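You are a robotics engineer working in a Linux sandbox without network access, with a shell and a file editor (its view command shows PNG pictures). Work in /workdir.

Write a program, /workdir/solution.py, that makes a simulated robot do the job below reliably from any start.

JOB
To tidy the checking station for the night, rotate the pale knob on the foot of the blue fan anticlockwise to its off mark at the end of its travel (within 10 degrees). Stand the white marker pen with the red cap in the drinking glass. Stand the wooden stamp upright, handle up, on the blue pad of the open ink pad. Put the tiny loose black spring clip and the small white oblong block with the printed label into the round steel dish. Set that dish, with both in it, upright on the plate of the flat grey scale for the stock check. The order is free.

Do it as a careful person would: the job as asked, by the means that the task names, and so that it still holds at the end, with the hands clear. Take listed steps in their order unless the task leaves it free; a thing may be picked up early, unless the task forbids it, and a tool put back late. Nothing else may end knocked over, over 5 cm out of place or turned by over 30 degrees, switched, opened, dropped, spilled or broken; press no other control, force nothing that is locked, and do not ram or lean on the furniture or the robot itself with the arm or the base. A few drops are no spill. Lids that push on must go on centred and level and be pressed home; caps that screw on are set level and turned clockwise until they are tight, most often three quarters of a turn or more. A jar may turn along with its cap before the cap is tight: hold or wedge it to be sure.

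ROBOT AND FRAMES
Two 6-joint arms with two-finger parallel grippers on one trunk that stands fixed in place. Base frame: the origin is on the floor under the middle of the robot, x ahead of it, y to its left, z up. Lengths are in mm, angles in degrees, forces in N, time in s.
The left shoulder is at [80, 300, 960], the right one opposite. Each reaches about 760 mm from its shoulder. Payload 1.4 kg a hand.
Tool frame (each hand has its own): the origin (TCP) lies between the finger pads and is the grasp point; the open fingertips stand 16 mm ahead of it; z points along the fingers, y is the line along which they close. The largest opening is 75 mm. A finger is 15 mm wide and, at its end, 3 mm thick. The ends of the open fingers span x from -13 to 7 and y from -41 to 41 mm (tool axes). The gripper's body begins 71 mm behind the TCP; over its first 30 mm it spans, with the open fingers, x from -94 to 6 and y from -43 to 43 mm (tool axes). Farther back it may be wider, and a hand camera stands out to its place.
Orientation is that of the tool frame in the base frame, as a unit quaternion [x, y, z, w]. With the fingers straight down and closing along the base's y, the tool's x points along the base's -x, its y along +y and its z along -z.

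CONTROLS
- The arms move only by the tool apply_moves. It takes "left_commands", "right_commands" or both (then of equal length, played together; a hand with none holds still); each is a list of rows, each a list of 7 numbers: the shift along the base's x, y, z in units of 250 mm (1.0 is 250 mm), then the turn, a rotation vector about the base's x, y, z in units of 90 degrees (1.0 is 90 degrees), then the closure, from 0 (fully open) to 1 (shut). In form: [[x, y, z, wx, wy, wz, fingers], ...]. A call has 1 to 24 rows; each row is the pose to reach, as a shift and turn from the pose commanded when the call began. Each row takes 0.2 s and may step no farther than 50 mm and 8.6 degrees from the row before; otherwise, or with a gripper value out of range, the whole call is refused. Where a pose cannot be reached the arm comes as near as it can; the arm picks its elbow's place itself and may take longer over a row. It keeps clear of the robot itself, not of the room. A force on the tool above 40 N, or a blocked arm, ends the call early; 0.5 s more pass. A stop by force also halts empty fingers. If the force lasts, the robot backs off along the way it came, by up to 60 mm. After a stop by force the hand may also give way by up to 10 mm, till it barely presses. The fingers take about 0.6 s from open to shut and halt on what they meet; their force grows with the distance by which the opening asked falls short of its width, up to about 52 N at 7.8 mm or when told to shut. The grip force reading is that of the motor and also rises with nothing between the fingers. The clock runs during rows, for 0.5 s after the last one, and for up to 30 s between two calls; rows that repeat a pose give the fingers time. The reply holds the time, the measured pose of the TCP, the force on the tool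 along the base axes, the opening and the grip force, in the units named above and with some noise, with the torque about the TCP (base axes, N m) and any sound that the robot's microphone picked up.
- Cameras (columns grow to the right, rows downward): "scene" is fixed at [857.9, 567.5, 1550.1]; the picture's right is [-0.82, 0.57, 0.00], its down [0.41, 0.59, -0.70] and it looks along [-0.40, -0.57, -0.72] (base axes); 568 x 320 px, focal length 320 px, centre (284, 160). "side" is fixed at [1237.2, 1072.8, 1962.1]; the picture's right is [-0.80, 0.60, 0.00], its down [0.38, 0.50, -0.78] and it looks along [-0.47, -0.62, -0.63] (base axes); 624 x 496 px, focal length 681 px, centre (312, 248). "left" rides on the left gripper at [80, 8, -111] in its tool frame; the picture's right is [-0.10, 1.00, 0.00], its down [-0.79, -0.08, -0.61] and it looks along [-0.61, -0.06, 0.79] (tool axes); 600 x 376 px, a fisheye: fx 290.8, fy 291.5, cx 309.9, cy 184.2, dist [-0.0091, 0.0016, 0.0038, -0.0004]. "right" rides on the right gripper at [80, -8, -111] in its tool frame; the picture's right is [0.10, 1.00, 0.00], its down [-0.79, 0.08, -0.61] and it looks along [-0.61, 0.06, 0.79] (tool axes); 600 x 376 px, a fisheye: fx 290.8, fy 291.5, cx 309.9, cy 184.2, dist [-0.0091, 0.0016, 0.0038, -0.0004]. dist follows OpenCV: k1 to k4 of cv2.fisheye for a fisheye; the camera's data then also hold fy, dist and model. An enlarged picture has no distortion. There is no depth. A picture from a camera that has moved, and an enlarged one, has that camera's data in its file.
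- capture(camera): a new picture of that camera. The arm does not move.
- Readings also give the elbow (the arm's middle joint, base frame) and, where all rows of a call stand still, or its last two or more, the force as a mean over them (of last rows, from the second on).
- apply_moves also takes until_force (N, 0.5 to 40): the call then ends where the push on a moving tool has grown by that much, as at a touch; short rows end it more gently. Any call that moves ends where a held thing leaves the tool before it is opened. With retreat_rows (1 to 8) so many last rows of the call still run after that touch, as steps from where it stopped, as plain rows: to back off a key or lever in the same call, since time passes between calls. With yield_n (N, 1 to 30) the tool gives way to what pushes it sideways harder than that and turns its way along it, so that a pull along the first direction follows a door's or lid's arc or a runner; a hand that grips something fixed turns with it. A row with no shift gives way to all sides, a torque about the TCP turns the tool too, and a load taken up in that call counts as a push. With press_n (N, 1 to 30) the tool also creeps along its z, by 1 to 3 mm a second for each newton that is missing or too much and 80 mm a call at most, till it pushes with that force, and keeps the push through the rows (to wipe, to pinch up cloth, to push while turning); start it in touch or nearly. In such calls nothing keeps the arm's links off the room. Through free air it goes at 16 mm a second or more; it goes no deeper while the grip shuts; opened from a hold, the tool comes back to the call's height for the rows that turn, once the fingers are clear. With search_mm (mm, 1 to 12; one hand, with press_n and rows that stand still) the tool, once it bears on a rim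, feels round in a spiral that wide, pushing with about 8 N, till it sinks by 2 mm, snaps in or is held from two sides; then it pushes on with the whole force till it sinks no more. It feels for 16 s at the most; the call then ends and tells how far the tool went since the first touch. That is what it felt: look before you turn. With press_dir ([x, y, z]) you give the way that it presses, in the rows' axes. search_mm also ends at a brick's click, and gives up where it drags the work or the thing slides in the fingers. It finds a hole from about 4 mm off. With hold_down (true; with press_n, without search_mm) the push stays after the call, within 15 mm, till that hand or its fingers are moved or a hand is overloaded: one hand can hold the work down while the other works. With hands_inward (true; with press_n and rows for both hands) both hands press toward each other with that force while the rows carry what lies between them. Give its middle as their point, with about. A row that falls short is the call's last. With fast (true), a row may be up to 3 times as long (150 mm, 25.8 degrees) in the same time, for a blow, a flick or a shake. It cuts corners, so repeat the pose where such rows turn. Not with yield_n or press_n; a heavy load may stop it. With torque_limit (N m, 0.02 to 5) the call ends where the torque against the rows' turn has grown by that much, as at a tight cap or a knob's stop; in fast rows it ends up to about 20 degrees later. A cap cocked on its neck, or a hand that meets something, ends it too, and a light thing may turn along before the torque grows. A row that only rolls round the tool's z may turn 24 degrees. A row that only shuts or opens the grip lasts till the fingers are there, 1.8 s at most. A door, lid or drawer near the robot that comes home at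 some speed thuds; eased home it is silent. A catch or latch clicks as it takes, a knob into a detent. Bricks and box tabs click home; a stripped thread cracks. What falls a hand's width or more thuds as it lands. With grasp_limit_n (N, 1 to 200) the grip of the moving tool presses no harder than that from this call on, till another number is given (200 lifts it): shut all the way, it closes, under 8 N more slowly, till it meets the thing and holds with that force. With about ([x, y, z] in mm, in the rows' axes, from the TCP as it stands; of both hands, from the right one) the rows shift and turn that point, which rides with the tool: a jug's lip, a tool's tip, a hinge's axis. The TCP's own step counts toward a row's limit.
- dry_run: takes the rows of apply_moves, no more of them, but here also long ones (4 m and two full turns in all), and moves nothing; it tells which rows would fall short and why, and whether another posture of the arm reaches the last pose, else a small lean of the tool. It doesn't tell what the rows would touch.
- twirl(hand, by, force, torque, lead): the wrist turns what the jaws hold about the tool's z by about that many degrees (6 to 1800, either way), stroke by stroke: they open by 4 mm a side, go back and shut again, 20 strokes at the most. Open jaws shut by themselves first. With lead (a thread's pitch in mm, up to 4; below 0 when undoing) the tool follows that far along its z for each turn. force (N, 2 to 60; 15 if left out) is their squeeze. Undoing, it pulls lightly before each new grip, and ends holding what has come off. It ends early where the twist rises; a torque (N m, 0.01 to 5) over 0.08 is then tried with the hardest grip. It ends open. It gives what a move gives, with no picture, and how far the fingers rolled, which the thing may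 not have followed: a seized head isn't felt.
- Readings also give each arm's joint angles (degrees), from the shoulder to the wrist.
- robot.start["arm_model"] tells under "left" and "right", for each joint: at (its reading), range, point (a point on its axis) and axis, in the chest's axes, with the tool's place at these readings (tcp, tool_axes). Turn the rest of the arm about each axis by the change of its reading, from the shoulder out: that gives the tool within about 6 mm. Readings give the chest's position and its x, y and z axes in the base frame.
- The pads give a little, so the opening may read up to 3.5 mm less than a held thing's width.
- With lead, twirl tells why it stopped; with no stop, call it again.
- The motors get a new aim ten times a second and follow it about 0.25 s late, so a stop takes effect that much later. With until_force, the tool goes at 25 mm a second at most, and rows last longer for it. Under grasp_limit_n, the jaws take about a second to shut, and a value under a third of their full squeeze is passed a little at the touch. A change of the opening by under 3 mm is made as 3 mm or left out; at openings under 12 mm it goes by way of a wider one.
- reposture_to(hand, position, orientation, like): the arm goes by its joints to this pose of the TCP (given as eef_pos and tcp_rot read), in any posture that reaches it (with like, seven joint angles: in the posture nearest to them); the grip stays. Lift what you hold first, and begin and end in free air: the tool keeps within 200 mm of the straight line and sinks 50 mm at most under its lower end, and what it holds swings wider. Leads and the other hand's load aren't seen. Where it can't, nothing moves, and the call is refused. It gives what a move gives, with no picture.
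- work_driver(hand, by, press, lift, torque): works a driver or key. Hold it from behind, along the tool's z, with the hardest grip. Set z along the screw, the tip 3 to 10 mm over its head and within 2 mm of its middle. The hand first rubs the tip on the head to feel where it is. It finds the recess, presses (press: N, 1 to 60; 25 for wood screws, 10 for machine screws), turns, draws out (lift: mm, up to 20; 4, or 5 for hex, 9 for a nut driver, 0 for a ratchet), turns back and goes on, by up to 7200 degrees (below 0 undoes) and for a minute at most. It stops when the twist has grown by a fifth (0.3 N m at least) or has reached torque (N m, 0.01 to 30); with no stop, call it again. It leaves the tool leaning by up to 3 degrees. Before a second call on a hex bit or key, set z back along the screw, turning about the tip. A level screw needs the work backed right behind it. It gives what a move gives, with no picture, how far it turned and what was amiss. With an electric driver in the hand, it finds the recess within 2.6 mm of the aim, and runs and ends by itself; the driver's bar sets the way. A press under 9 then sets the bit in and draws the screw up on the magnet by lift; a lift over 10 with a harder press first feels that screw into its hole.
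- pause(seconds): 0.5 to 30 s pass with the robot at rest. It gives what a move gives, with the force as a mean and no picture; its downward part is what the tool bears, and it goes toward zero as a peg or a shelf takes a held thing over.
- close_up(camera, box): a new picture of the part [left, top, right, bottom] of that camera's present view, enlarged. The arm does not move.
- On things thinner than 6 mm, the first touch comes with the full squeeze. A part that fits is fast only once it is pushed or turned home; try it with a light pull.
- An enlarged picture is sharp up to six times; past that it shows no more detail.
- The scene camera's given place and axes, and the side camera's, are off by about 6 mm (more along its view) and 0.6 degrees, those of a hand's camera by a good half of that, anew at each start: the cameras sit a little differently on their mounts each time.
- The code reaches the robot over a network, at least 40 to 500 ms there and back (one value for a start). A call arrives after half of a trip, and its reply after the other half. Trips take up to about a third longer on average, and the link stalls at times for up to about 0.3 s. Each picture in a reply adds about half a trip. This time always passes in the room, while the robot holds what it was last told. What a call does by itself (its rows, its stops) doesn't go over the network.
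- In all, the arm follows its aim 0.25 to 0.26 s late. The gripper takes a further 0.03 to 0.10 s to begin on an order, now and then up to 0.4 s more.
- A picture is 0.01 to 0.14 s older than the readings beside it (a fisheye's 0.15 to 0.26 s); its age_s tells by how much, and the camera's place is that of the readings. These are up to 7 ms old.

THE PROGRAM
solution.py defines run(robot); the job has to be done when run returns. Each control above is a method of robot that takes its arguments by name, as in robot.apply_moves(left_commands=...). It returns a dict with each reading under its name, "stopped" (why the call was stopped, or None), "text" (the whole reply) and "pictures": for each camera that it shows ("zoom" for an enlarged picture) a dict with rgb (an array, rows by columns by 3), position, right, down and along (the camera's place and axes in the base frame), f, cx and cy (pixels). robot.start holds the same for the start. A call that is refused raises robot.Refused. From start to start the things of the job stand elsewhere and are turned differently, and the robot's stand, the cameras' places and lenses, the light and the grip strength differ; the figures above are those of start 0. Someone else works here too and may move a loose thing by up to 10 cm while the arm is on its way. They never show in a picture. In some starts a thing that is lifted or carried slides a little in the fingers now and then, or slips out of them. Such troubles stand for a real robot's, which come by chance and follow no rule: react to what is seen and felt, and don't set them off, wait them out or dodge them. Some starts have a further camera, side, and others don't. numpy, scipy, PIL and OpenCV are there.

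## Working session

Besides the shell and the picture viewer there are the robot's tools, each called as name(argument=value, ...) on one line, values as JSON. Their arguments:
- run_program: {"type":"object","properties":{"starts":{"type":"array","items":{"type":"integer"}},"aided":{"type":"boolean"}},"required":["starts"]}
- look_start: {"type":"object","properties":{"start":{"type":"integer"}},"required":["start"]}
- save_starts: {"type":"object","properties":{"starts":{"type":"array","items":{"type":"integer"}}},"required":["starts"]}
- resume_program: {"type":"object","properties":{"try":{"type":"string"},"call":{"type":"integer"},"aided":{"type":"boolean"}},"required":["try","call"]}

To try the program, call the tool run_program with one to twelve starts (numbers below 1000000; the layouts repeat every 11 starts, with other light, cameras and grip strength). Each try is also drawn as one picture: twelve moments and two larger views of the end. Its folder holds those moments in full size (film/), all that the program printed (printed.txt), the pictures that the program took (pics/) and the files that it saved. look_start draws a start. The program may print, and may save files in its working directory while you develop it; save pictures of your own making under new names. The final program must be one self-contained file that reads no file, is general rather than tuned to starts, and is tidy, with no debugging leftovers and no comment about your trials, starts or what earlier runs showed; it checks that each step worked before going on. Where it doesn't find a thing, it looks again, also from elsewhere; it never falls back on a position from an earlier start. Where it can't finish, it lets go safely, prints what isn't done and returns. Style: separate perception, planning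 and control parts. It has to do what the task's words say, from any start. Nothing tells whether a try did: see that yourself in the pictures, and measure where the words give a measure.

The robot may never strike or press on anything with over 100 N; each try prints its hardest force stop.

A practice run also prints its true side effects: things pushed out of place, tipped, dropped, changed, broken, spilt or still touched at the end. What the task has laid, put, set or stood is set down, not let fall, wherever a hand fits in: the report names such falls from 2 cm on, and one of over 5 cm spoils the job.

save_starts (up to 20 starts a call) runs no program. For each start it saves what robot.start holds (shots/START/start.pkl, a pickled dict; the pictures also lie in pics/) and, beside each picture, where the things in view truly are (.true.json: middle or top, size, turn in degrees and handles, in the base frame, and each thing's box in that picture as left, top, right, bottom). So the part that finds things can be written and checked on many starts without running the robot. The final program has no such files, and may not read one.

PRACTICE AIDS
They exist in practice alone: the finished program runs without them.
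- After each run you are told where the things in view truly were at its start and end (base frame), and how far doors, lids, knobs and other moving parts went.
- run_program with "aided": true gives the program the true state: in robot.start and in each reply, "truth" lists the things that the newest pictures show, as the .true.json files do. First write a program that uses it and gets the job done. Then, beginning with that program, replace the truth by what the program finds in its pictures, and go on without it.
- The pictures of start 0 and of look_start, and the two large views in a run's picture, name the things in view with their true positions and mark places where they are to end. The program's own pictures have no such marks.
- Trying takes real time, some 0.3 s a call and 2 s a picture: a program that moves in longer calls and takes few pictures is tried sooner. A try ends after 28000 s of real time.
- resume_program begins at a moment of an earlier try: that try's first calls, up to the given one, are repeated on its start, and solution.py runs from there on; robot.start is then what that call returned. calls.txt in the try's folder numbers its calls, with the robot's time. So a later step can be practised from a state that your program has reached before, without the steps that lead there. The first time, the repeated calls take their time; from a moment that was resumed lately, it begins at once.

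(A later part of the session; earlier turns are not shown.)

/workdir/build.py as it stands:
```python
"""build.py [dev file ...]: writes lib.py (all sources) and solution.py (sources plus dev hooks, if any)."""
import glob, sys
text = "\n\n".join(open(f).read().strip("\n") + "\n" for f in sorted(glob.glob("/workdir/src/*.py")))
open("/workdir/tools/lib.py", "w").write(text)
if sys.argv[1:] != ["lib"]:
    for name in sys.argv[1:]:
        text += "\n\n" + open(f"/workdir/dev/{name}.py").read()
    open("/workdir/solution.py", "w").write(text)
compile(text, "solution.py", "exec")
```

run_program(starts=[155,175,180,185,190,181,186,182,187,183,188,191], aided=true)

```text
start 155: the program ran to its end; ended at 167 s after 79 calls; force stops 0; side effects: none; picture: runs/023_start155/film.png
truly, at the start (base frame, mm): desk fan speed dial middle [743.0, -127.0, 807.0], turned to 80.0 degrees (shut 0.0, open 120.0); marker pen middle [410.0, 225.0, 769.0], turned -171.0 degrees; tumbler middle [702.0, 205.0, 806.0], turned -127.0 degrees; rubber stamp middle [528.0, 242.0, 799.0], turned -83.0 degrees; ink pad top [481.0, 113.0, 774.0], turned -88.0 degrees; spare clip middle [652.0, 0.0, 767.0], turned -90.0 degrees; steel parts dish middle [428.0, -282.0, 781.0], turned 170.0 degrees; LED driver middle [572.0, -198.0, 771.0], turned 103.0 degrees; check scale pan top [503.0, -50.0, 778.0], turned -90.0 degrees; check scale tare button middle [399.0, -105.0, 779.0], slid to -0.0 (shut 0.0, open 2.0); ink pad middle [517.0, 114.0, 768.0], turned -88.0 degrees; check scale middle [485.0, -50.0, 769.0], turned -90.0 degrees; spring clip middle [683.0, 473.0, 783.0], turned to -0.0 degrees (shut 0.0, open 145.0); downlight housing middle [665.0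, 550.0, 780.0], turned -77.0 degrees; housing's polybag middle [682.0, 538.0, 775.0]; desk fan middle [783.0, -184.0, 959.0], turned -145.0 degrees
truly, at the end (base frame, mm): desk fan speed dial middle [743.0, -127.0, 807.0], turned to 80.0 degrees (shut 0.0, open 120.0); marker pen middle [410.0, 225.0, 769.0], turned -171.0 degrees; tumbler middle [702.0, 205.0, 806.0], turned -127.0 degrees; rubber stamp middle [480.0, 129.0, 813.0], turned -73.0 degrees; ink pad top [481.0, 112.0, 774.0], turned -88.0 degrees; spare clip middle [652.0, 0.0, 767.0], turned -90.0 degrees; steel parts dish middle [428.0, -282.0, 781.0], turned 170.0 degrees; LED driver middle [572.0, -198.0, 771.0], turned 103.0 degrees; check scale pan top [503.0, -50.0, 778.0], turned -90.0 degrees; check scale tare button middle [399.0, -105.0, 779.0], slid to -0.0 (shut 0.0, open 2.0)
truly, parts that move: desk fan speed dial turns from 0 (shut) to 120 (open) degrees: 80 at the start, 80 to 80 on the way, 80 at the end; check scale tare button slides from 0 (shut) to 2 (open) mm: -0 at the start, -0 to -0 on the way, -0 at the end; spring clip turns from 0 (shut) to 145 (open) degrees: -0 at the start, -0 to -0 on the way, -0 at the end; desk fan vanes turns from 0 (shut) to 180 (open) degrees: 25686.1 at the start, 25686.1 to 360760 on the way, 360760 at the end; clear key slides from 0 (shut) to 7 (open) mm: -0 at the start, -0 to -0 on the way, -0 at the end; spring clip turns from 0 (shut) to 145 (open) degrees: -0 at the start, -0 to -0 on the way, -0 at the end; spring clip turns from 0 (shut) to 145 (open) degrees: -0 at the start, -0 to -0 on the way, -0 at the end; count key slides from 0 (shut) to 7 (open) mm: -0 at the start, -0 to -0 on the way, -0 at the end
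123s stamp: test slip

start 175: the program ran to its end; ended at 221 s after 98 calls; force stops 0; side effects: stamp tipped; picture: runs/023_start175/film.png
truly, at the start (base frame, mm): desk fan speed dial middle [693.0, -77.0, 807.0], turned to 80.0 degrees (shut 0.0, open 120.0); marker pen middle [329.0, 178.0, 769.0], turned -106.0 degrees; tumbler middle [647.0, 281.0, 806.0], turned 79.0 degrees; rubber stamp middle [553.0, 313.0, 799.0], turned -29.0 degrees; ink pad top [493.0, 160.0, 774.0], turned 82.0 degrees; spare clip middle [602.0, 50.0, 767.0], turned -90.0 degrees; steel parts dish middle [381.0, -210.0, 781.0], turned 50.0 degrees; LED driver middle [550.0, -180.0, 771.0], turned -90.0 degrees; check scale pan top [453.0, 0.0, 778.0], turned -90.0 degrees; ink pad middle [457.0, 165.0, 768.0], turned 82.0 degrees; check scale tare button middle [349.0, -55.0, 779.0], slid to -0.0 (shut 0.0, open 2.0); check scale middle [435.0, 0.0, 769.0], turned -90.0 degrees; spring clip middle [633.0, 523.0, 783.0], turned to -0.0 degrees (shut 0.0, open 145.0); desk fan middle [733.0, -134.0, 959.0], turned -145.0 degrees; count key middle [676.0, 55.0, 818.0], slid to -0.0 (shut 0.0, open 7.0); downlight housing middle [615.0, 600.0, 780.0], turned -77.0 degrees
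truly, at the end (base frame, mm): desk fan speed dial middle [693.0, -77.0, 807.0], turned to 80.0 degrees (shut 0.0, open 120.0); marker pen middle [329.0, 178.0, 769.0], turned -106.0 degrees; tumbler middle [647.0, 281.0, 806.0], turned 79.0 degrees; rubber stamp middle [573.0, 252.0, 776.0], turned -54.0 degrees; ink pad top [493.0, 159.0, 774.0], turned 82.0 degrees; spare clip middle [602.0, 50.0, 767.0], turned -90.0 degrees; steel parts dish middle [381.0, -210.0, 781.0], turned 50.0 degrees; LED driver middle [550.0, -180.0, 771.0], turned -90.0 degrees; check scale pan top [453.0, 0.0, 778.0], turned -90.0 degrees; ink pad middle [457.0, 164.0, 768.0], turned 82.0 degrees; check scale tare button middle [349.0, -55.0, 779.0], slid to -0.0 (shut 0.0, open 2.0)
truly, parts that move: desk fan speed dial turns from 0 (shut) to 120 (open) degrees: 80 at the start, 80 to 80 on the way, 80 at the end; check scale tare button slides from 0 (shut) to 2 (open) mm: -0 at the start, -0 to -0 on the way, -0 at the end; spring clip turns from 0 (shut) to 145 (open) degrees: -0 at the start, -0 to -0 on the way, -0 at the end; count key slides from 0 (shut) to 7 (open) mm: -0 at the start, -0 to -0 on the way, -0 at the end; desk fan vanes turns from 0 (shut) to 180 (open) degrees: 26646.7 at the start, 26646.7 to 391203 on the way, 391203 at the end; clear key slides from 0 (shut) to 7 (open) mm: -0 at the start, -0 to -0 on the way, -0 at the end; spring clip turns from 0 (shut) to 145 (open) degrees: -0 at the start, -0 to -0 on the way, -0 at the end; spring clip turns from 0 (shut) to 145 (open) degrees: -0 at the start, -0 to -0 on the way, -0 at the end
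133s stamp: test slip
185s stamp: there is no way to bring the stamp to the ink pad
190s stamp: there is no way to bring the stamp to the ink pad
194s stamp: there is no way to bring the stamp to the ink pad
199s stamp: there is no way to bring the stamp to the ink pad
204s stamp: there is no way to bring the stamp to the ink pad
209s stamp: there is no way to bring the stamp to the ink pad
214s stamp: there is no way to bring the stamp to the ink pad
Not done: stand the stamp on the ink pad (there is no way to bring the stamp to the ink pad).

start 180: the program ran to its end; ended at 250 s after 122 calls; force stops 0; side effects: none; picture: runs/023_start180/film.png
truly, at the start (base frame, mm): desk fan speed dial middle [743.0, -127.0, 807.0], turned to 80.0 degrees (shut 0.0, open 120.0); marker pen middle [380.0, 170.0, 769.0], turned -90.0 degrees; tumbler middle [690.0, 154.0, 806.0], turned -74.0 degrees; rubber stamp middle [622.0, 328.0, 799.0], turned -152.0 degrees; ink pad top [521.0, 163.0, 774.0], turned -20.0 degrees; spare clip middle [652.0, 0.0, 767.0], turned -90.0 degrees; steel parts dish middle [475.0, -278.0, 781.0], turned -99.0 degrees; LED driver middle [600.0, -230.0, 771.0], turned -90.0 degrees; check scale pan top [503.0, -50.0, 778.0], turned -90.0 degrees; ink pad middle [533.0, 197.0, 768.0], turned -20.0 degrees; check scale tare button middle [399.0, -105.0, 779.0], slid to -0.0 (shut 0.0, open 2.0); check scale middle [485.0, -50.0, 769.0], turned -90.0 degrees; spring clip middle [683.0, 473.0, 783.0], turned to -0.0 degrees (shut 0.0, open 145.0); downlight housing middle [665.0, 550.0, 780.0], turned -77.0 degrees; housing's polybag middle [682.0, 538.0, 775.0]; desk fan middle [783.0, -184.0, 959.0], turned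 -145.0 degrees
truly, at the end (base frame, mm): desk fan speed dial middle [743.0, -127.0, 807.0], turned to 80.0 degrees (shut 0.0, open 120.0); marker pen middle [380.0, 170.0, 769.0], turned -90.0 degrees; tumbler middle [690.0, 154.0, 806.0], turned -74.0 degrees; rubber stamp middle [522.0, 163.0, 813.0], turned 162.0 degrees; ink pad top [521.0, 163.0, 774.0], turned -20.0 degrees; spare clip middle [652.0, 0.0, 767.0], turned -90.0 degrees; steel parts dish middle [475.0, -278.0, 781.0], turned -99.0 degrees; LED driver middle [600.0, -230.0, 771.0], turned -90.0 degrees; check scale pan top [503.0, -50.0, 778.0], turned -90.0 degrees; check scale tare button middle [399.0, -105.0, 779.0], slid to -0.0 (shut 0.0, open 2.0)
truly, parts that move: desk fan speed dial turns from 0 (shut) to 120 (open) degrees: 80 at the start, 80 to 80 on the way, 80 at the end; check scale tare button slides from 0 (shut) to 2 (open) mm: -0 at the start, -0 to -0 on the way, -0 at the end; spring clip turns from 0 (shut) to 145 (open) degrees: -0 at the start, -0 to -0 on the way, -0 at the end; desk fan vanes turns from 0 (shut) to 180 (open) degrees: 26823.6 at the start, 26823.6 to 151428 on the way, 151428 at the end; clear key slides from 0 (shut) to 7 (open) mm: -0 at the start, -0 to -0 on the way, -0 at the end; spring clip turns from 0 (shut) to 145 (open) degrees: -0 at the start, -0 to -0 on the way, -0 at the end; spring clip turns from 0 (shut) to 145 (open) degrees: -0 at the start, -0 to -0 on the way, -0 at the end; count key slides from 0 (shut) to 7 (open) mm: -0 at the start, -0 to -0 on the way, -0 at the end
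138s stamp: test slip

start 185: the program ran to its end; ended at 209 s after 103 calls; force stops 0; side effects: none; picture: runs/023_start185/film.png
truly, at the start (base frame, mm): desk fan speed dial middle [743.0, -127.0, 807.0], turned to 80.0 degrees (shut 0.0, open 120.0); marker pen middle [403.0, 222.0, 769.0], turned 176.0 degrees; tumbler middle [706.0, 227.0, 806.0], turned -94.0 degrees; rubber stamp middle [528.0, 265.0, 799.0], turned 54.0 degrees; ink pad top [464.0, 130.0, 774.0], turned -90.0 degrees; spare clip middle [652.0, 0.0, 767.0], turned -90.0 degrees; steel parts dish middle [463.0, -280.0, 781.0], turned -74.0 degrees; LED driver middle [600.0, -230.0, 771.0], turned -90.0 degrees; check scale pan top [503.0, -50.0, 778.0], turned -90.0 degrees; check scale tare button middle [399.0, -105.0, 779.0], slid to -0.0 (shut 0.0, open 2.0); ink pad middle [500.0, 130.0, 768.0], turned -90.0 degrees; check scale middle [485.0, -50.0, 769.0], turned -90.0 degrees; spring clip middle [683.0, 473.0, 783.0], turned to -0.0 degrees (shut 0.0, open 145.0); downlight housing middle [665.0, 550.0, 780.0], turned -77.0 degrees; housing's polybag middle [682.0, 538.0, 775.0]; desk fan middle [783.0, -184.0, 959.0], turned -145.0 degrees
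truly, at the end (base frame, mm): desk fan speed dial middle [743.0, -127.0, 807.0], turned to 80.0 degrees (shut 0.0, open 120.0); marker pen middle [403.0, 222.0, 769.0], turned 176.0 degrees; tumbler middle [706.0, 227.0, 806.0], turned -94.0 degrees; rubber stamp middle [453.0, 131.0, 813.0], turned 90.0 degrees; ink pad top [464.0, 130.0, 774.0], turned -90.0 degrees; spare clip middle [652.0, 0.0, 767.0], turned -90.0 degrees; steel parts dish middle [463.0, -280.0, 781.0], turned -74.0 degrees; LED driver middle [600.0, -230.0, 771.0], turned -90.0 degrees; check scale pan top [503.0, -50.0, 778.0], turned -90.0 degrees; check scale tare button middle [399.0, -105.0, 779.0], slid to -0.0 (shut 0.0, open 2.0); ink pad middle [500.0, 130.0, 768.0], turned -90.0 degrees
truly, parts that move: desk fan speed dial turns from 0 (shut) to 120 (open) degrees: 80 at the start, 80 to 80 on the way, 80 at the end; check scale tare button slides from 0 (shut) to 2 (open) mm: -0 at the start, -0 to -0 on the way, -0 at the end; spring clip turns from 0 (shut) to 145 (open) degrees: -0 at the start, -0 to -0 on the way, -0 at the end; desk fan vanes turns from 0 (shut) to 180 (open) degrees: 26798.3 at the start, 26798.3 to 139828 on the way, 139828 at the end; clear key slides from 0 (shut) to 7 (open) mm: -0 at the start, -0 to -0 on the way, -0 at the end; spring clip turns from 0 (shut) to 145 (open) degrees: -0 at the start, -0 to -0 on the way, -0 at the end; spring clip turns from 0 (shut) to 145 (open) degrees: -0 at the start, -0 to -0 on the way, -0 at the end; count key slides from 0 (shut) to 7 (open) mm: -0 at the start, -0 to -0 on the way, -0 at the end
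125s stamp: test slip

start 190: the program ran to its end; ended at 292 s after 120 calls; force stops 0; side effects: stamp tipped; rubber stamp was let fall 2 cm into its place; picture: runs/023_start190/film.png
truly, at the start (base frame, mm): desk fan speed dial middle [693.0, -127.0, 807.0], turned to 80.0 degrees (shut 0.0, open 120.0); marker pen middle [326.0, 126.0, 769.0], turned -87.0 degrees; tumbler middle [596.0, 286.0, 806.0], turned -65.0 degrees; rubber stamp middle [473.0, 303.0, 799.0], turned -21.0 degrees; ink pad top [424.0, 136.0, 774.0], turned -72.0 degrees; spare clip middle [602.0, 0.0, 767.0], turned -90.0 degrees; steel parts dish middle [423.0, -282.0, 781.0], turned -89.0 degrees; LED driver middle [550.0, -230.0, 771.0], turned -90.0 degrees; check scale pan top [453.0, -50.0, 778.0], turned -90.0 degrees; ink pad middle [459.0, 147.0, 768.0], turned -72.0 degrees; check scale tare button middle [349.0, -105.0, 779.0], slid to -0.0 (shut 0.0, open 2.0); check scale middle [435.0, -50.0, 769.0], turned -90.0 degrees; spring clip middle [633.0, 473.0, 783.0], turned to -0.0 degrees (shut 0.0, open 145.0); downlight housing middle [615.0, 550.0, 780.0], turned -77.0 degrees; housing's polybag middle [632.0, 538.0, 775.0]; desk fan middle [733.0, -184.0, 959.0], turned -145.0 degrees
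truly, at the end (base frame, mm): desk fan speed dial middle [693.0, -127.0, 807.0], turned to 80.0 degrees (shut 0.0, open 120.0); marker pen middle [326.0, 126.0, 769.0], turned -87.0 degrees; tumbler middle [596.0, 286.0, 806.0], turned -65.0 degrees; rubber stamp middle [505.0, 271.0, 776.0], turned -47.0 degrees; ink pad top [424.0, 136.0, 774.0], turned -72.0 degrees; spare clip middle [602.0, 0.0, 767.0], turned -90.0 degrees; steel parts dish middle [423.0, -282.0, 781.0], turned -89.0 degrees; LED driver middle [550.0, -230.0, 771.0], turned -90.0 degrees; check scale pan top [453.0, -50.0, 778.0], turned -90.0 degrees; check scale tare button middle [349.0, -105.0, 779.0], slid to -0.0 (shut 0.0, open 2.0); ink pad middle [459.0, 147.0, 768.0], turned -72.0 degrees
truly, parts that move: desk fan speed dial turns from 0 (shut) to 120 (open) degrees: 80 at the start, 80 to 80 on the way, 80 at the end; check scale tare button slides from 0 (shut) to 2 (open) mm: -0 at the start, -0 to -0 on the way, -0 at the end; spring clip turns from 0 (shut) to 145 (open) degrees: -0 at the start, -0 to -0 on the way, -0 at the end; desk fan vanes turns from 0 (shut) to 180 (open) degrees: 25812.5 at the start, 25812.5 to 156017 on the way, 156017 at the end; clear key slides from 0 (shut) to 7 (open) mm: -0 at the start, -0 to -0 on the way, -0 at the end; count key slides from 0 (shut) to 7 (open) mm: -0 at the start, -0 to -0 on the way, -0 at the end; spring clip turns from 0 (shut) to 145 (open) degrees: -0 at the start, -0 to -0 on the way, -0 at the end; spring clip turns from 0 (shut) to 145 (open) degrees: -0 at the start, -0 to -0 on the way, -0 at the end
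145s stamp: test slip
203s stamp: there is no way to bring the stamp to the ink pad
216s stamp: there is no way to bring the stamp to the ink pad
230s stamp: there is no way to bring the stamp to the ink pad
244s stamp: there is no way to bring the stamp to the ink pad
257s stamp: there is no way to bring the stamp to the ink pad
271s stamp: there is no way to bring the stamp to the ink pad
285s stamp: there is no way to bring the stamp to the ink pad
Not done: stand the stamp on the ink pad (there is no way to bring the stamp to the ink pad).

start 181: the program ran to its end; ended at 251 s after 157 calls; force stops 0; side effects: none; picture: runs/023_start181/film.png
truly, at the start (base frame, mm): desk fan speed dial middle [743.0, -127.0, 807.0], turned to 80.0 degrees (shut 0.0, open 120.0); marker pen middle [426.0, 263.0, 769.0], turned -143.0 degrees; tumbler middle [672.0, 127.0, 806.0], turned 114.0 degrees; rubber stamp middle [439.0, 363.0, 799.0], turned -65.0 degrees; ink pad top [443.0, 116.0, 774.0], turned -76.0 degrees; spare clip middle [652.0, 0.0, 767.0], turned -90.0 degrees; steel parts dish middle [470.0, -282.0, 781.0], turned 75.0 degrees; LED driver middle [600.0, -230.0, 771.0], turned -90.0 degrees; check scale pan top [503.0, -50.0, 778.0], turned -90.0 degrees; check scale tare button middle [399.0, -105.0, 779.0], slid to -0.0 (shut 0.0, open 2.0); ink pad middle [478.0, 125.0, 768.0], turned -76.0 degrees; check scale middle [485.0, -50.0, 769.0], turned -90.0 degrees; spring clip middle [683.0, 473.0, 783.0], turned to -0.0 degrees (shut 0.0, open 145.0); downlight housing middle [665.0, 550.0, 780.0], turned -77.0 degrees; housing's polybag middle [682.0, 538.0, 775.0]; desk fan middle [783.0, -184.0, 959.0], turned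 -145.0 degrees
truly, at the end (base frame, mm): desk fan speed dial middle [743.0, -127.0, 807.0], turned to 80.0 degrees (shut 0.0, open 120.0); marker pen middle [684.0, 121.0, 831.0], turned 135.0 degrees; tumbler middle [672.0, 127.0, 806.0], turned 114.0 degrees; rubber stamp middle [439.0, 363.0, 799.0], turned -65.0 degrees; ink pad top [443.0, 116.0, 774.0], turned -76.0 degrees; spare clip middle [652.0, 0.0, 767.0], turned -90.0 degrees; steel parts dish middle [470.0, -282.0, 781.0], turned 75.0 degrees; LED driver middle [600.0, -230.0, 771.0], turned -90.0 degrees; check scale pan top [503.0, -50.0, 778.0], turned -90.0 degrees; ink pad middle [478.0, 125.0, 768.0], turned -76.0 degrees; check scale tare button middle [399.0, -105.0, 779.0], slid to -0.0 (shut 0.0, open 2.0)
truly, parts that move: desk fan speed dial turns from 0 (shut) to 120 (open) degrees: 80 at the start, 80 to 80 on the way, 80 at the end; check scale tare button slides from 0 (shut) to 2 (open) mm: -0 at the start, -0 to -0 on the way, -0 at the end; spring clip turns from 0 (shut) to 145 (open) degrees: -0 at the start, -0 to -0 on the way, -0 at the end; desk fan vanes turns from 0 (shut) to 180 (open) degrees: 25964.2 at the start, 25964.2 to 637233 on the way, 637233 at the end; clear key slides from 0 (shut) to 7 (open) mm: -0 at the start, -0 to -0 on the way, -0 at the end; spring clip turns from 0 (shut) to 145 (open) degrees: -0 at the start, -0 to -0 on the way, -0 at the end; spring clip turns from 0 (shut) to 145 (open) degrees: -0 at the start, -0 to -0 on the way, -0 at the end; count key slides from 0 (shut) to 7 (open) mm: -0 at the start, -0 to -0 on the way, -0 at the end
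114s pen: test slip
160s pen: the left arm was stopped (stopped in row 5 (left hand): the held thing left the tool; the commanded pose is now the measured one)

start 186: the program ran to its end; ended at 233 s after 131 calls; force stops 0; side effects: none; picture: runs/023_start186/film.png
truly, at the start (base frame, mm): desk fan speed dial middle [693.0, -77.0, 807.0], turned to 80.0 degrees (shut 0.0, open 120.0); marker pen middle [329.0, 178.0, 769.0], turned -106.0 degrees; tumbler middle [647.0, 281.0, 806.0], turned 79.0 degrees; rubber stamp middle [553.0, 313.0, 799.0], turned -29.0 degrees; ink pad top [493.0, 160.0, 774.0], turned 82.0 degrees; spare clip middle [602.0, 50.0, 767.0], turned -90.0 degrees; steel parts dish middle [381.0, -210.0, 781.0], turned 50.0 degrees; LED driver middle [550.0, -180.0, 771.0], turned -90.0 degrees; check scale pan top [453.0, 0.0, 778.0], turned -90.0 degrees; ink pad middle [457.0, 165.0, 768.0], turned 82.0 degrees; check scale tare button middle [349.0, -55.0, 779.0], slid to -0.0 (shut 0.0, open 2.0); check scale middle [435.0, 0.0, 769.0], turned -90.0 degrees; spring clip middle [633.0, 523.0, 783.0], turned to -0.0 degrees (shut 0.0, open 145.0); desk fan middle [733.0, -134.0, 959.0], turned -145.0 degrees; count key middle [676.0, 55.0, 818.0], slid to -0.0 (shut 0.0, open 7.0); downlight housing middle [615.0, 600.0, 780.0], turned -77.0 degrees
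truly, at the end (base frame, mm): desk fan speed dial middle [693.0, -77.0, 807.0], turned to 80.0 degrees (shut 0.0, open 120.0); marker pen middle [670.0, 282.0, 837.0], turned 3.0 degrees; tumbler middle [647.0, 281.0, 806.0], turned 79.0 degrees; rubber stamp middle [553.0, 313.0, 799.0], turned -29.0 degrees; ink pad top [493.0, 160.0, 774.0], turned 82.0 degrees; spare clip middle [602.0, 50.0, 767.0], turned -90.0 degrees; steel parts dish middle [381.0, -210.0, 781.0], turned 50.0 degrees; LED driver middle [550.0, -180.0, 771.0], turned -90.0 degrees; check scale pan top [453.0, 0.0, 778.0], turned -90.0 degrees; ink pad middle [457.0, 165.0, 768.0], turned 82.0 degrees; check scale tare button middle [349.0, -55.0, 779.0], slid to -0.0 (shut 0.0, open 2.0)
truly, parts that move: desk fan speed dial turns from 0 (shut) to 120 (open) degrees: 80 at the start, 80 to 80 on the way, 80 at the end; check scale tare button slides from 0 (shut) to 2 (open) mm: -0 at the start, -0 to -0 on the way, -0 at the end; spring clip turns from 0 (shut) to 145 (open) degrees: -0 at the start, -0 to -0 on the way, -0 at the end; count key slides from 0 (shut) to 7 (open) mm: -0 at the start, -0 to -0 on the way, -0 at the end; desk fan vanes turns from 0 (shut) to 180 (open) degrees: 25660.9 at the start, 25660.9 to 425300 on the way, 425300 at the end; clear key slides from 0 (shut) to 7 (open) mm: -0 at the start, -0 to -0 on the way, -0 at the end; spring clip turns from 0 (shut) to 145 (open) degrees: -0 at the start, -0 to -0 on the way, -0 at the end; spring clip turns from 0 (shut) to 145 (open) degrees: -0 at the start, -0 to -0 on the way, -0 at the end
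90s pen: the pen is no longer where it was
140s pen: test slip

start 182: the program ran to its end; ended at 317 s after 154 calls; force stops 0; side effects: none; picture: runs/023_start182/film.png
truly, at the start (base frame, mm): desk fan speed dial middle [693.0, -277.0, 807.0], turned to 80.0 degrees (shut 0.0, open 120.0); marker pen middle [330.0, 20.0, 769.0], turned -90.0 degrees; tumbler middle [620.0, 123.0, 806.0], turned 99.0 degrees; rubber stamp middle [328.0, 184.0, 799.0], turned -111.0 degrees; ink pad top [431.0, 54.0, 774.0], turned -89.0 degrees; spare clip middle [602.0, -150.0, 767.0], turned -90.0 degrees; steel parts dish middle [376.0, -414.0, 781.0], turned -113.0 degrees; LED driver middle [527.0, -369.0, 771.0], turned -94.0 degrees; check scale pan top [453.0, -200.0, 778.0], turned -90.0 degrees; check scale tare button middle [349.0, -255.0, 779.0], slid to -0.0 (shut 0.0, open 2.0); check scale middle [435.0, -200.0, 769.0], turned -90.0 degrees; spring clip middle [633.0, 323.0, 783.0], turned to -0.0 degrees (shut 0.0, open 145.0); downlight housing middle [615.0, 400.0, 780.0], turned -77.0 degrees; housing's polybag middle [632.0, 388.0, 775.0]; ink pad middle [467.0, 55.0, 768.0], turned -89.0 degrees; clear key middle [676.0, -179.0, 818.0], slid to -0.0 (shut 0.0, open 7.0)
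truly, at the end (base frame, mm): desk fan speed dial middle [693.0, -277.0, 807.0], turned to 80.0 degrees (shut 0.0, open 120.0); marker pen middle [330.0, 20.0, 769.0], turned -90.0 degrees; tumbler middle [620.0, 123.0, 806.0], turned 99.0 degrees; rubber stamp middle [328.0, 184.0, 799.0], turned -111.0 degrees; ink pad top [431.0, 54.0, 774.0], turned -89.0 degrees; spare clip middle [486.0, -175.0, 794.0], turned -24.0 degrees; steel parts dish middle [455.0, -199.0, 799.0], turned -88.0 degrees; LED driver middle [527.0, -369.0, 771.0], turned -94.0 degrees; check scale pan top [453.0, -200.0, 778.0], turned -90.0 degrees; check scale tare button middle [349.0, -255.0, 779.0], slid to -0.0 (shut 0.0, open 2.0); check scale middle [435.0, -200.0, 769.0], turned -90.0 degrees; downlight housing middle [615.0, 400.0, 780.0], turned -77.0 degrees
truly, parts that move: desk fan speed dial turns from 0 (shut) to 120 (open) degrees: 80 at the start, 80 to 80 on the way, 80 at the end; check scale tare button slides from 0 (shut) to 2 (open) mm: -0 at the start, -0 to -0 on the way, -0 at the end; spring clip turns from 0 (shut) to 145 (open) degrees: -0 at the start, -0 to -0 on the way, -0 at the end; clear key slides from 0 (shut) to 7 (open) mm: -0 at the start, -0 to -0 on the way, -0 at the end; count key slides from 0 (shut) to 7 (open) mm: -0 at the start, -0 to -0 on the way, -0 at the end; desk fan vanes turns from 0 (shut) to 180 (open) degrees: 25812.5 at the start, 25812.5 to 795439 on the way, 795439 at the end; spring clip turns from 0 (shut) to 145 (open) degrees: -0 at the start, -0 to -0 on the way, -0 at the end; spring clip turns from 0 (shut) to 145 (open) degrees: -0 at the start, -0 to -0 on the way, -0 at the end
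216s dish: test slip

start 187: the program ran to its end; ended at 353 s after 147 calls; force stops 0; side effects: none; picture: runs/023_start187/film.png
truly, at the start (base frame, mm): desk fan speed dial middle [743.0, -77.0, 807.0], turned to 80.0 degrees (shut 0.0, open 120.0); marker pen middle [411.0, 337.0, 769.0], turned -64.0 degrees; tumbler middle [580.0, 290.0, 806.0], turned -95.0 degrees; rubber stamp middle [568.0, 406.0, 799.0], turned -4.0 degrees; ink pad top [464.0, 180.0, 774.0], turned -90.0 degrees; spare clip middle [652.0, 50.0, 767.0], turned -90.0 degrees; steel parts dish middle [439.0, -225.0, 781.0], turned -134.0 degrees; LED driver middle [600.0, -180.0, 771.0], turned -90.0 degrees; check scale pan top [503.0, 0.0, 778.0], turned -90.0 degrees; ink pad middle [500.0, 180.0, 768.0], turned -90.0 degrees; check scale tare button middle [399.0, -55.0, 779.0], slid to -0.0 (shut 0.0, open 2.0); check scale middle [485.0, 0.0, 769.0], turned -90.0 degrees; spring clip middle [683.0, 523.0, 783.0], turned to -0.0 degrees (shut 0.0, open 145.0); count key middle [726.0, 55.0, 818.0], slid to -0.0 (shut 0.0, open 7.0); downlight housing middle [665.0, 600.0, 780.0], turned -77.0 degrees; desk fan middle [783.0, -134.0, 959.0], turned -145.0 degrees
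truly, at the end (base frame, mm): desk fan speed dial middle [743.0, -77.0, 807.0], turned to 80.0 degrees (shut 0.0, open 120.0); marker pen middle [411.0, 337.0, 769.0], turned -64.0 degrees; tumbler middle [580.0, 290.0, 806.0], turned -95.0 degrees; rubber stamp middle [568.0, 406.0, 799.0], turned -4.0 degrees; ink pad top [464.0, 180.0, 774.0], turned -90.0 degrees; spare clip middle [522.0, 31.0, 799.0], turned -87.0 degrees; steel parts dish middle [505.0, -1.0, 799.0], turned -125.0 degrees; LED driver middle [600.0, -180.0, 771.0], turned -90.0 degrees; check scale pan top [503.0, 0.0, 778.0], turned -90.0 degrees; ink pad middle [500.0, 180.0, 768.0], turned -90.0 degrees
truly, parts that move: desk fan speed dial turns from 0 (shut) to 120 (open) degrees: 80 at the start, 80 to 80 on the way, 80 at the end; check scale tare button slides from 0 (shut) to 2 (open) mm: -0 at the start, -0 to -0 on the way, -0 at the end; spring clip turns from 0 (shut) to 145 (open) degrees: -0 at the start, -0 to -0 on the way, -0 at the end; count key slides from 0 (shut) to 7 (open) mm: -0 at the start, -0 to -0 on the way, -0 at the end; desk fan vanes turns from 0 (shut) to 180 (open) degrees: 26267.5 at the start, 26267.5 to 895685 on the way, 895685 at the end; spring clip turns from 0 (shut) to 145 (open) degrees: -0 at the start, -0 to -0 on the way, -0 at the end; spring clip turns from 0 (shut) to 145 (open) degrees: -0 at the start, -0 to -0 on the way, -0 at the end; clear key slides from 0 (shut) to 7 (open) mm: -0 at the start, -0 to -0 on the way, -0 at the end
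229s dish: test slip

start 183: the program ran to its end; ended at 345 s after 172 calls; force stops 0; side effects: none; picture: runs/023_start183/film.png
truly, at the start (base frame, mm): desk fan speed dial middle [693.0, -77.0, 807.0], turned to 80.0 degrees (shut 0.0, open 120.0); marker pen middle [331.0, 203.0, 769.0], turned 90.0 degrees; tumbler middle [657.0, 307.0, 806.0], turned 109.0 degrees; rubber stamp middle [430.0, 383.0, 799.0], turned 63.0 degrees; ink pad top [482.0, 243.0, 774.0], turned 135.0 degrees; spare clip middle [602.0, 50.0, 767.0], turned -90.0 degrees; steel parts dish middle [426.0, -201.0, 781.0], turned -163.0 degrees; LED driver middle [550.0, -180.0, 771.0], turned -90.0 degrees; check scale pan top [453.0, 0.0, 778.0], turned -90.0 degrees; ink pad middle [456.0, 217.0, 768.0], turned 135.0 degrees; check scale tare button middle [349.0, -55.0, 779.0], slid to -0.0 (shut 0.0, open 2.0); check scale middle [435.0, 0.0, 769.0], turned -90.0 degrees; spring clip middle [633.0, 523.0, 783.0], turned to -0.0 degrees (shut 0.0, open 145.0); desk fan middle [733.0, -134.0, 959.0], turned -145.0 degrees; count key middle [676.0, 55.0, 818.0], slid to -0.0 (shut 0.0, open 7.0); downlight housing middle [615.0, 600.0, 780.0], turned -77.0 degrees
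truly, at the end (base frame, mm): desk fan speed dial middle [693.0, -77.0, 807.0], turned to 80.0 degrees (shut 0.0, open 120.0); marker pen middle [331.0, 203.0, 769.0], turned 90.0 degrees; tumbler middle [657.0, 307.0, 806.0], turned 109.0 degrees; rubber stamp middle [430.0, 383.0, 799.0], turned 63.0 degrees; ink pad top [482.0, 243.0, 774.0], turned 135.0 degrees; spare clip middle [602.0, 50.0, 767.0], turned -90.0 degrees; steel parts dish middle [452.0, 0.0, 799.0], turned -141.0 degrees; LED driver middle [463.0, -11.0, 803.0], turned 140.0 degrees; check scale pan top [453.0, 0.0, 778.0], turned -90.0 degrees; ink pad middle [456.0, 217.0, 768.0], turned 135.0 degrees
truly, parts that move: desk fan speed dial turns from 0 (shut) to 120 (open) degrees: 80 at the start, 80 to 80 on the way, 80 at the end; check scale tare button slides from 0 (shut) to 2 (open) mm: -0 at the start, -0 to -0 on the way, -0 at the end; spring clip turns from 0 (shut) to 145 (open) degrees: -0 at the start, -0 to -0 on the way, -0 at the end; count key slides from 0 (shut) to 7 (open) mm: -0 at the start, -0 to -0 on the way, -0 at the end; desk fan vanes turns from 0 (shut) to 180 (open) degrees: 25787.2 at the start, 25787.2 to 843495 on the way, 843495 at the end; clear key slides from 0 (shut) to 7 (open) mm: -0 at the start, -0 to -0 on the way, -0 at the end; spring clip turns from 0 (shut) to 145 (open) degrees: -0 at the start, -0 to -0 on the way, -0 at the end; spring clip turns from 0 (shut) to 145 (open) degrees: -0 at the start, -0 to -0 on the way, -0 at the end
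197s block: test slip

start 188: the program ran to its end; ended at 282 s after 162 calls; force stops 0; side effects: none; picture: runs/023_start188/film.png
truly, at the start (base frame, mm): desk fan speed dial middle [743.0, -127.0, 807.0], turned to 80.0 degrees (shut 0.0, open 120.0); marker pen middle [410.0, 225.0, 769.0], turned -171.0 degrees; tumbler middle [702.0, 205.0, 806.0], turned -127.0 degrees; rubber stamp middle [528.0, 242.0, 799.0], turned -83.0 degrees; ink pad top [481.0, 113.0, 774.0], turned -88.0 degrees; spare clip middle [652.0, 0.0, 767.0], turned -90.0 degrees; steel parts dish middle [428.0, -282.0, 781.0], turned 170.0 degrees; LED driver middle [572.0, -198.0, 771.0], turned 103.0 degrees; check scale pan top [503.0, -50.0, 778.0], turned -90.0 degrees; check scale tare button middle [399.0, -105.0, 779.0], slid to -0.0 (shut 0.0, open 2.0); ink pad middle [517.0, 114.0, 768.0], turned -88.0 degrees; check scale middle [485.0, -50.0, 769.0], turned -90.0 degrees; spring clip middle [683.0, 473.0, 783.0], turned to -0.0 degrees (shut 0.0, open 145.0); downlight housing middle [665.0, 550.0, 780.0], turned -77.0 degrees; housing's polybag middle [682.0, 538.0, 775.0]; desk fan middle [783.0, -184.0, 959.0], turned -145.0 degrees
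truly, at the end (base frame, mm): desk fan speed dial middle [743.0, -127.0, 807.0], turned to 80.0 degrees (shut 0.0, open 120.0); marker pen middle [410.0, 225.0, 769.0], turned -171.0 degrees; tumbler middle [702.0, 205.0, 806.0], turned -127.0 degrees; rubber stamp middle [528.0, 242.0, 799.0], turned -83.0 degrees; ink pad top [481.0, 113.0, 774.0], turned -88.0 degrees; spare clip middle [652.0, 0.0, 767.0], turned -90.0 degrees; steel parts dish middle [502.0, -53.0, 799.0], turned -161.0 degrees; LED driver middle [514.0, -65.0, 803.0], turned -39.0 degrees; check scale pan top [503.0, -50.0, 778.0], turned -90.0 degrees; check scale tare button middle [399.0, -105.0, 779.0], slid to -0.0 (shut 0.0, open 2.0)
truly, parts that move: desk fan speed dial turns from 0 (shut) to 120 (open) degrees: 80 at the start, 80 to 80 on the way, 80 at the end; check scale tare button slides from 0 (shut) to 2 (open) mm: -0 at the start, -0 to -0 on the way, -0 at the end; spring clip turns from 0 (shut) to 145 (open) degrees: -0 at the start, -0 to -0 on the way, -0 at the end; desk fan vanes turns from 0 (shut) to 180 (open) degrees: 26697.2 at the start, 26697.2 to 711523 on the way, 711523 at the end; clear key slides from 0 (shut) to 7 (open) mm: -0 at the start, -0 to -0 on the way, -0 at the end; spring clip turns from 0 (shut) to 145 (open) degrees: -0 at the start, -0 to -0 on the way, -0 at the end; spring clip turns from 0 (shut) to 145 (open) degrees: -0 at the start, -0 to -0 on the way, -0 at the end; count key slides from 0 (shut) to 7 (open) mm: -0 at the start, -0 to -0 on the way, -0 at the end
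174s block: test slip

start 191: the program ran to its end; ended at 409 s after 215 calls; force stops 0; side effects: marker on the floor; picture: runs/023_start191/film.png
truly, at the start (base frame, mm): desk fan speed dial middle [743.0, -127.0, 807.0], turned to 80.0 degrees (shut 0.0, open 120.0); marker pen middle [380.0, 170.0, 769.0], turned -90.0 degrees; tumbler middle [690.0, 154.0, 806.0], turned -74.0 degrees; rubber stamp middle [622.0, 328.0, 799.0], turned -152.0 degrees; ink pad top [521.0, 163.0, 774.0], turned -20.0 degrees; spare clip middle [652.0, 0.0, 767.0], turned -90.0 degrees; steel parts dish middle [475.0, -278.0, 781.0], turned -99.0 degrees; LED driver middle [600.0, -230.0, 771.0], turned -90.0 degrees; check scale pan top [503.0, -50.0, 778.0], turned -90.0 degrees; ink pad middle [533.0, 197.0, 768.0], turned -20.0 degrees; check scale tare button middle [399.0, -105.0, 779.0], slid to -0.0 (shut 0.0, open 2.0); check scale middle [485.0, -50.0, 769.0], turned -90.0 degrees; spring clip middle [683.0, 473.0, 783.0], turned to -0.0 degrees (shut 0.0, open 145.0); downlight housing middle [665.0, 550.0, 780.0], turned -77.0 degrees; housing's polybag middle [682.0, 538.0, 775.0]; desk fan middle [783.0, -184.0, 959.0], turned -145.0 degrees
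truly, at the end (base frame, mm): desk fan speed dial middle [743.0, -127.0, 807.0], turned to 80.0 degrees (shut 0.0, open 120.0); marker pen middle [134.0, 217.0, 47.0], turned 63.0 degrees; tumbler middle [690.0, 154.0, 806.0], turned -74.0 degrees; rubber stamp middle [622.0, 328.0, 799.0], turned -152.0 degrees; ink pad top [521.0, 163.0, 774.0], turned -20.0 degrees; spare clip middle [652.0, 0.0, 767.0], turned -90.0 degrees; steel parts dish middle [475.0, -278.0, 781.0], turned -99.0 degrees; LED driver middle [600.0, -230.0, 771.0], turned -90.0 degrees; check scale pan top [503.0, -50.0, 778.0], turned -90.0 degrees; check scale tare button middle [399.0, -105.0, 779.0], slid to -0.0 (shut 0.0, open 2.0)
truly, parts that move: desk fan speed dial turns from 0 (shut) to 120 (open) degrees: 80 at the start, 80 to 80 on the way, 80 at the end; check scale tare button slides from 0 (shut) to 2 (open) mm: -0 at the start, -0 to -0 on the way, -0 at the end; spring clip turns from 0 (shut) to 145 (open) degrees: -0 at the start, -0 to -0 on the way, -0 at the end; desk fan vanes turns from 0 (shut) to 180 (open) degrees: 26747.8 at the start, 26747.8 to 1.03441e+06 on the way, 1.03441e+06 at the end; clear key slides from 0 (shut) to 7 (open) mm: -0 at the start, -0 to -0 on the way, -0 at the end; spring clip turns from 0 (shut) to 145 (open) degrees: -0 at the start, -0 to -0 on the way, -0 at the end; spring clip turns from 0 (shut) to 145 (open) degrees: -0 at the start, -0 to -0 on the way, -0 at the end; count key slides from 0 (shut) to 7 (open) mm: -0 at the start, -0 to -0 on the way, -0 at the end
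95s pen: the pen is no longer where it was
154s pen: test slip
175s pen: the pen is not where it was
217s pen: the pen is nowhere to be seen
281s pen: the pen is nowhere to be seen
338s pen: the pen is nowhere to be seen
407s pen: the pen is nowhere to be seen
407s pen: the pen is nowhere to be seen
Not done: stand the pen in the glass (the pen is nowhere to be seen).
```

```bash
cd /workdir; python build.py; cp -r src /tmp/src_023; grep -n -i -E "truth|pickle|open\(|STATE|log\(|debug|inspect" solution.py; wc solution.py; awk 'length>120' solution.py | wc -l; head -40 solution.py
```

```text
293:    red, green, blue = cv2.split(np.log(blur(rgb.astype(np.float32), 1.0) + 4))
338:        return np.log(rgb.astype(np.float32) + 4) @ mix - self.offset
519:        shade = np.log(view.rgb[..., :2].mean(-1, dtype=np.float32) + 10)
973:                    stations[view.station] = np.where(weight > known[0], [weight, weight * np.log(match + 0.15)], known)
  2248  13182 112836 solution.py
0
"""Tidy the checking station: fan off, pen in the glass, stamp on its pad, parts in the dish, dish on the scale.

The parts of this file, in order: geometry and the robot's model, perception (cameras, self-calibration,
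finding things), planning (obstacles, grasps, routes), control (the hands) and the job itself.
Lengths are in mm and angles in radians. Poses are 4 x 4 matrices in the base frame.
"""
import contextlib
import copy
import itertools
from collections import deque
from dataclasses import dataclass, field
from functools import cached_property

import cv2
import numpy as np
from scipy.spatial import ConvexHull
from scipy.spatial.transform import Rotation

BENCH = 760.0
SIDES = ("left", "right")
FULL_OPENING = 75.0
X, Y, Z = np.eye(3)
DEG = np.pi / 180


class Trouble(Exception):
    """A step cannot go on as planned."""


class NoWay(Trouble):
    """No free way leads to where an arm is to go."""


# ======================================================================================================
# Geometry and the robot's model
# ======================================================================================================

def unit(vectors):
    return vectors / (np.linalg.norm(vectors, axis=-1, keepdims=True) + 1e-12)
```

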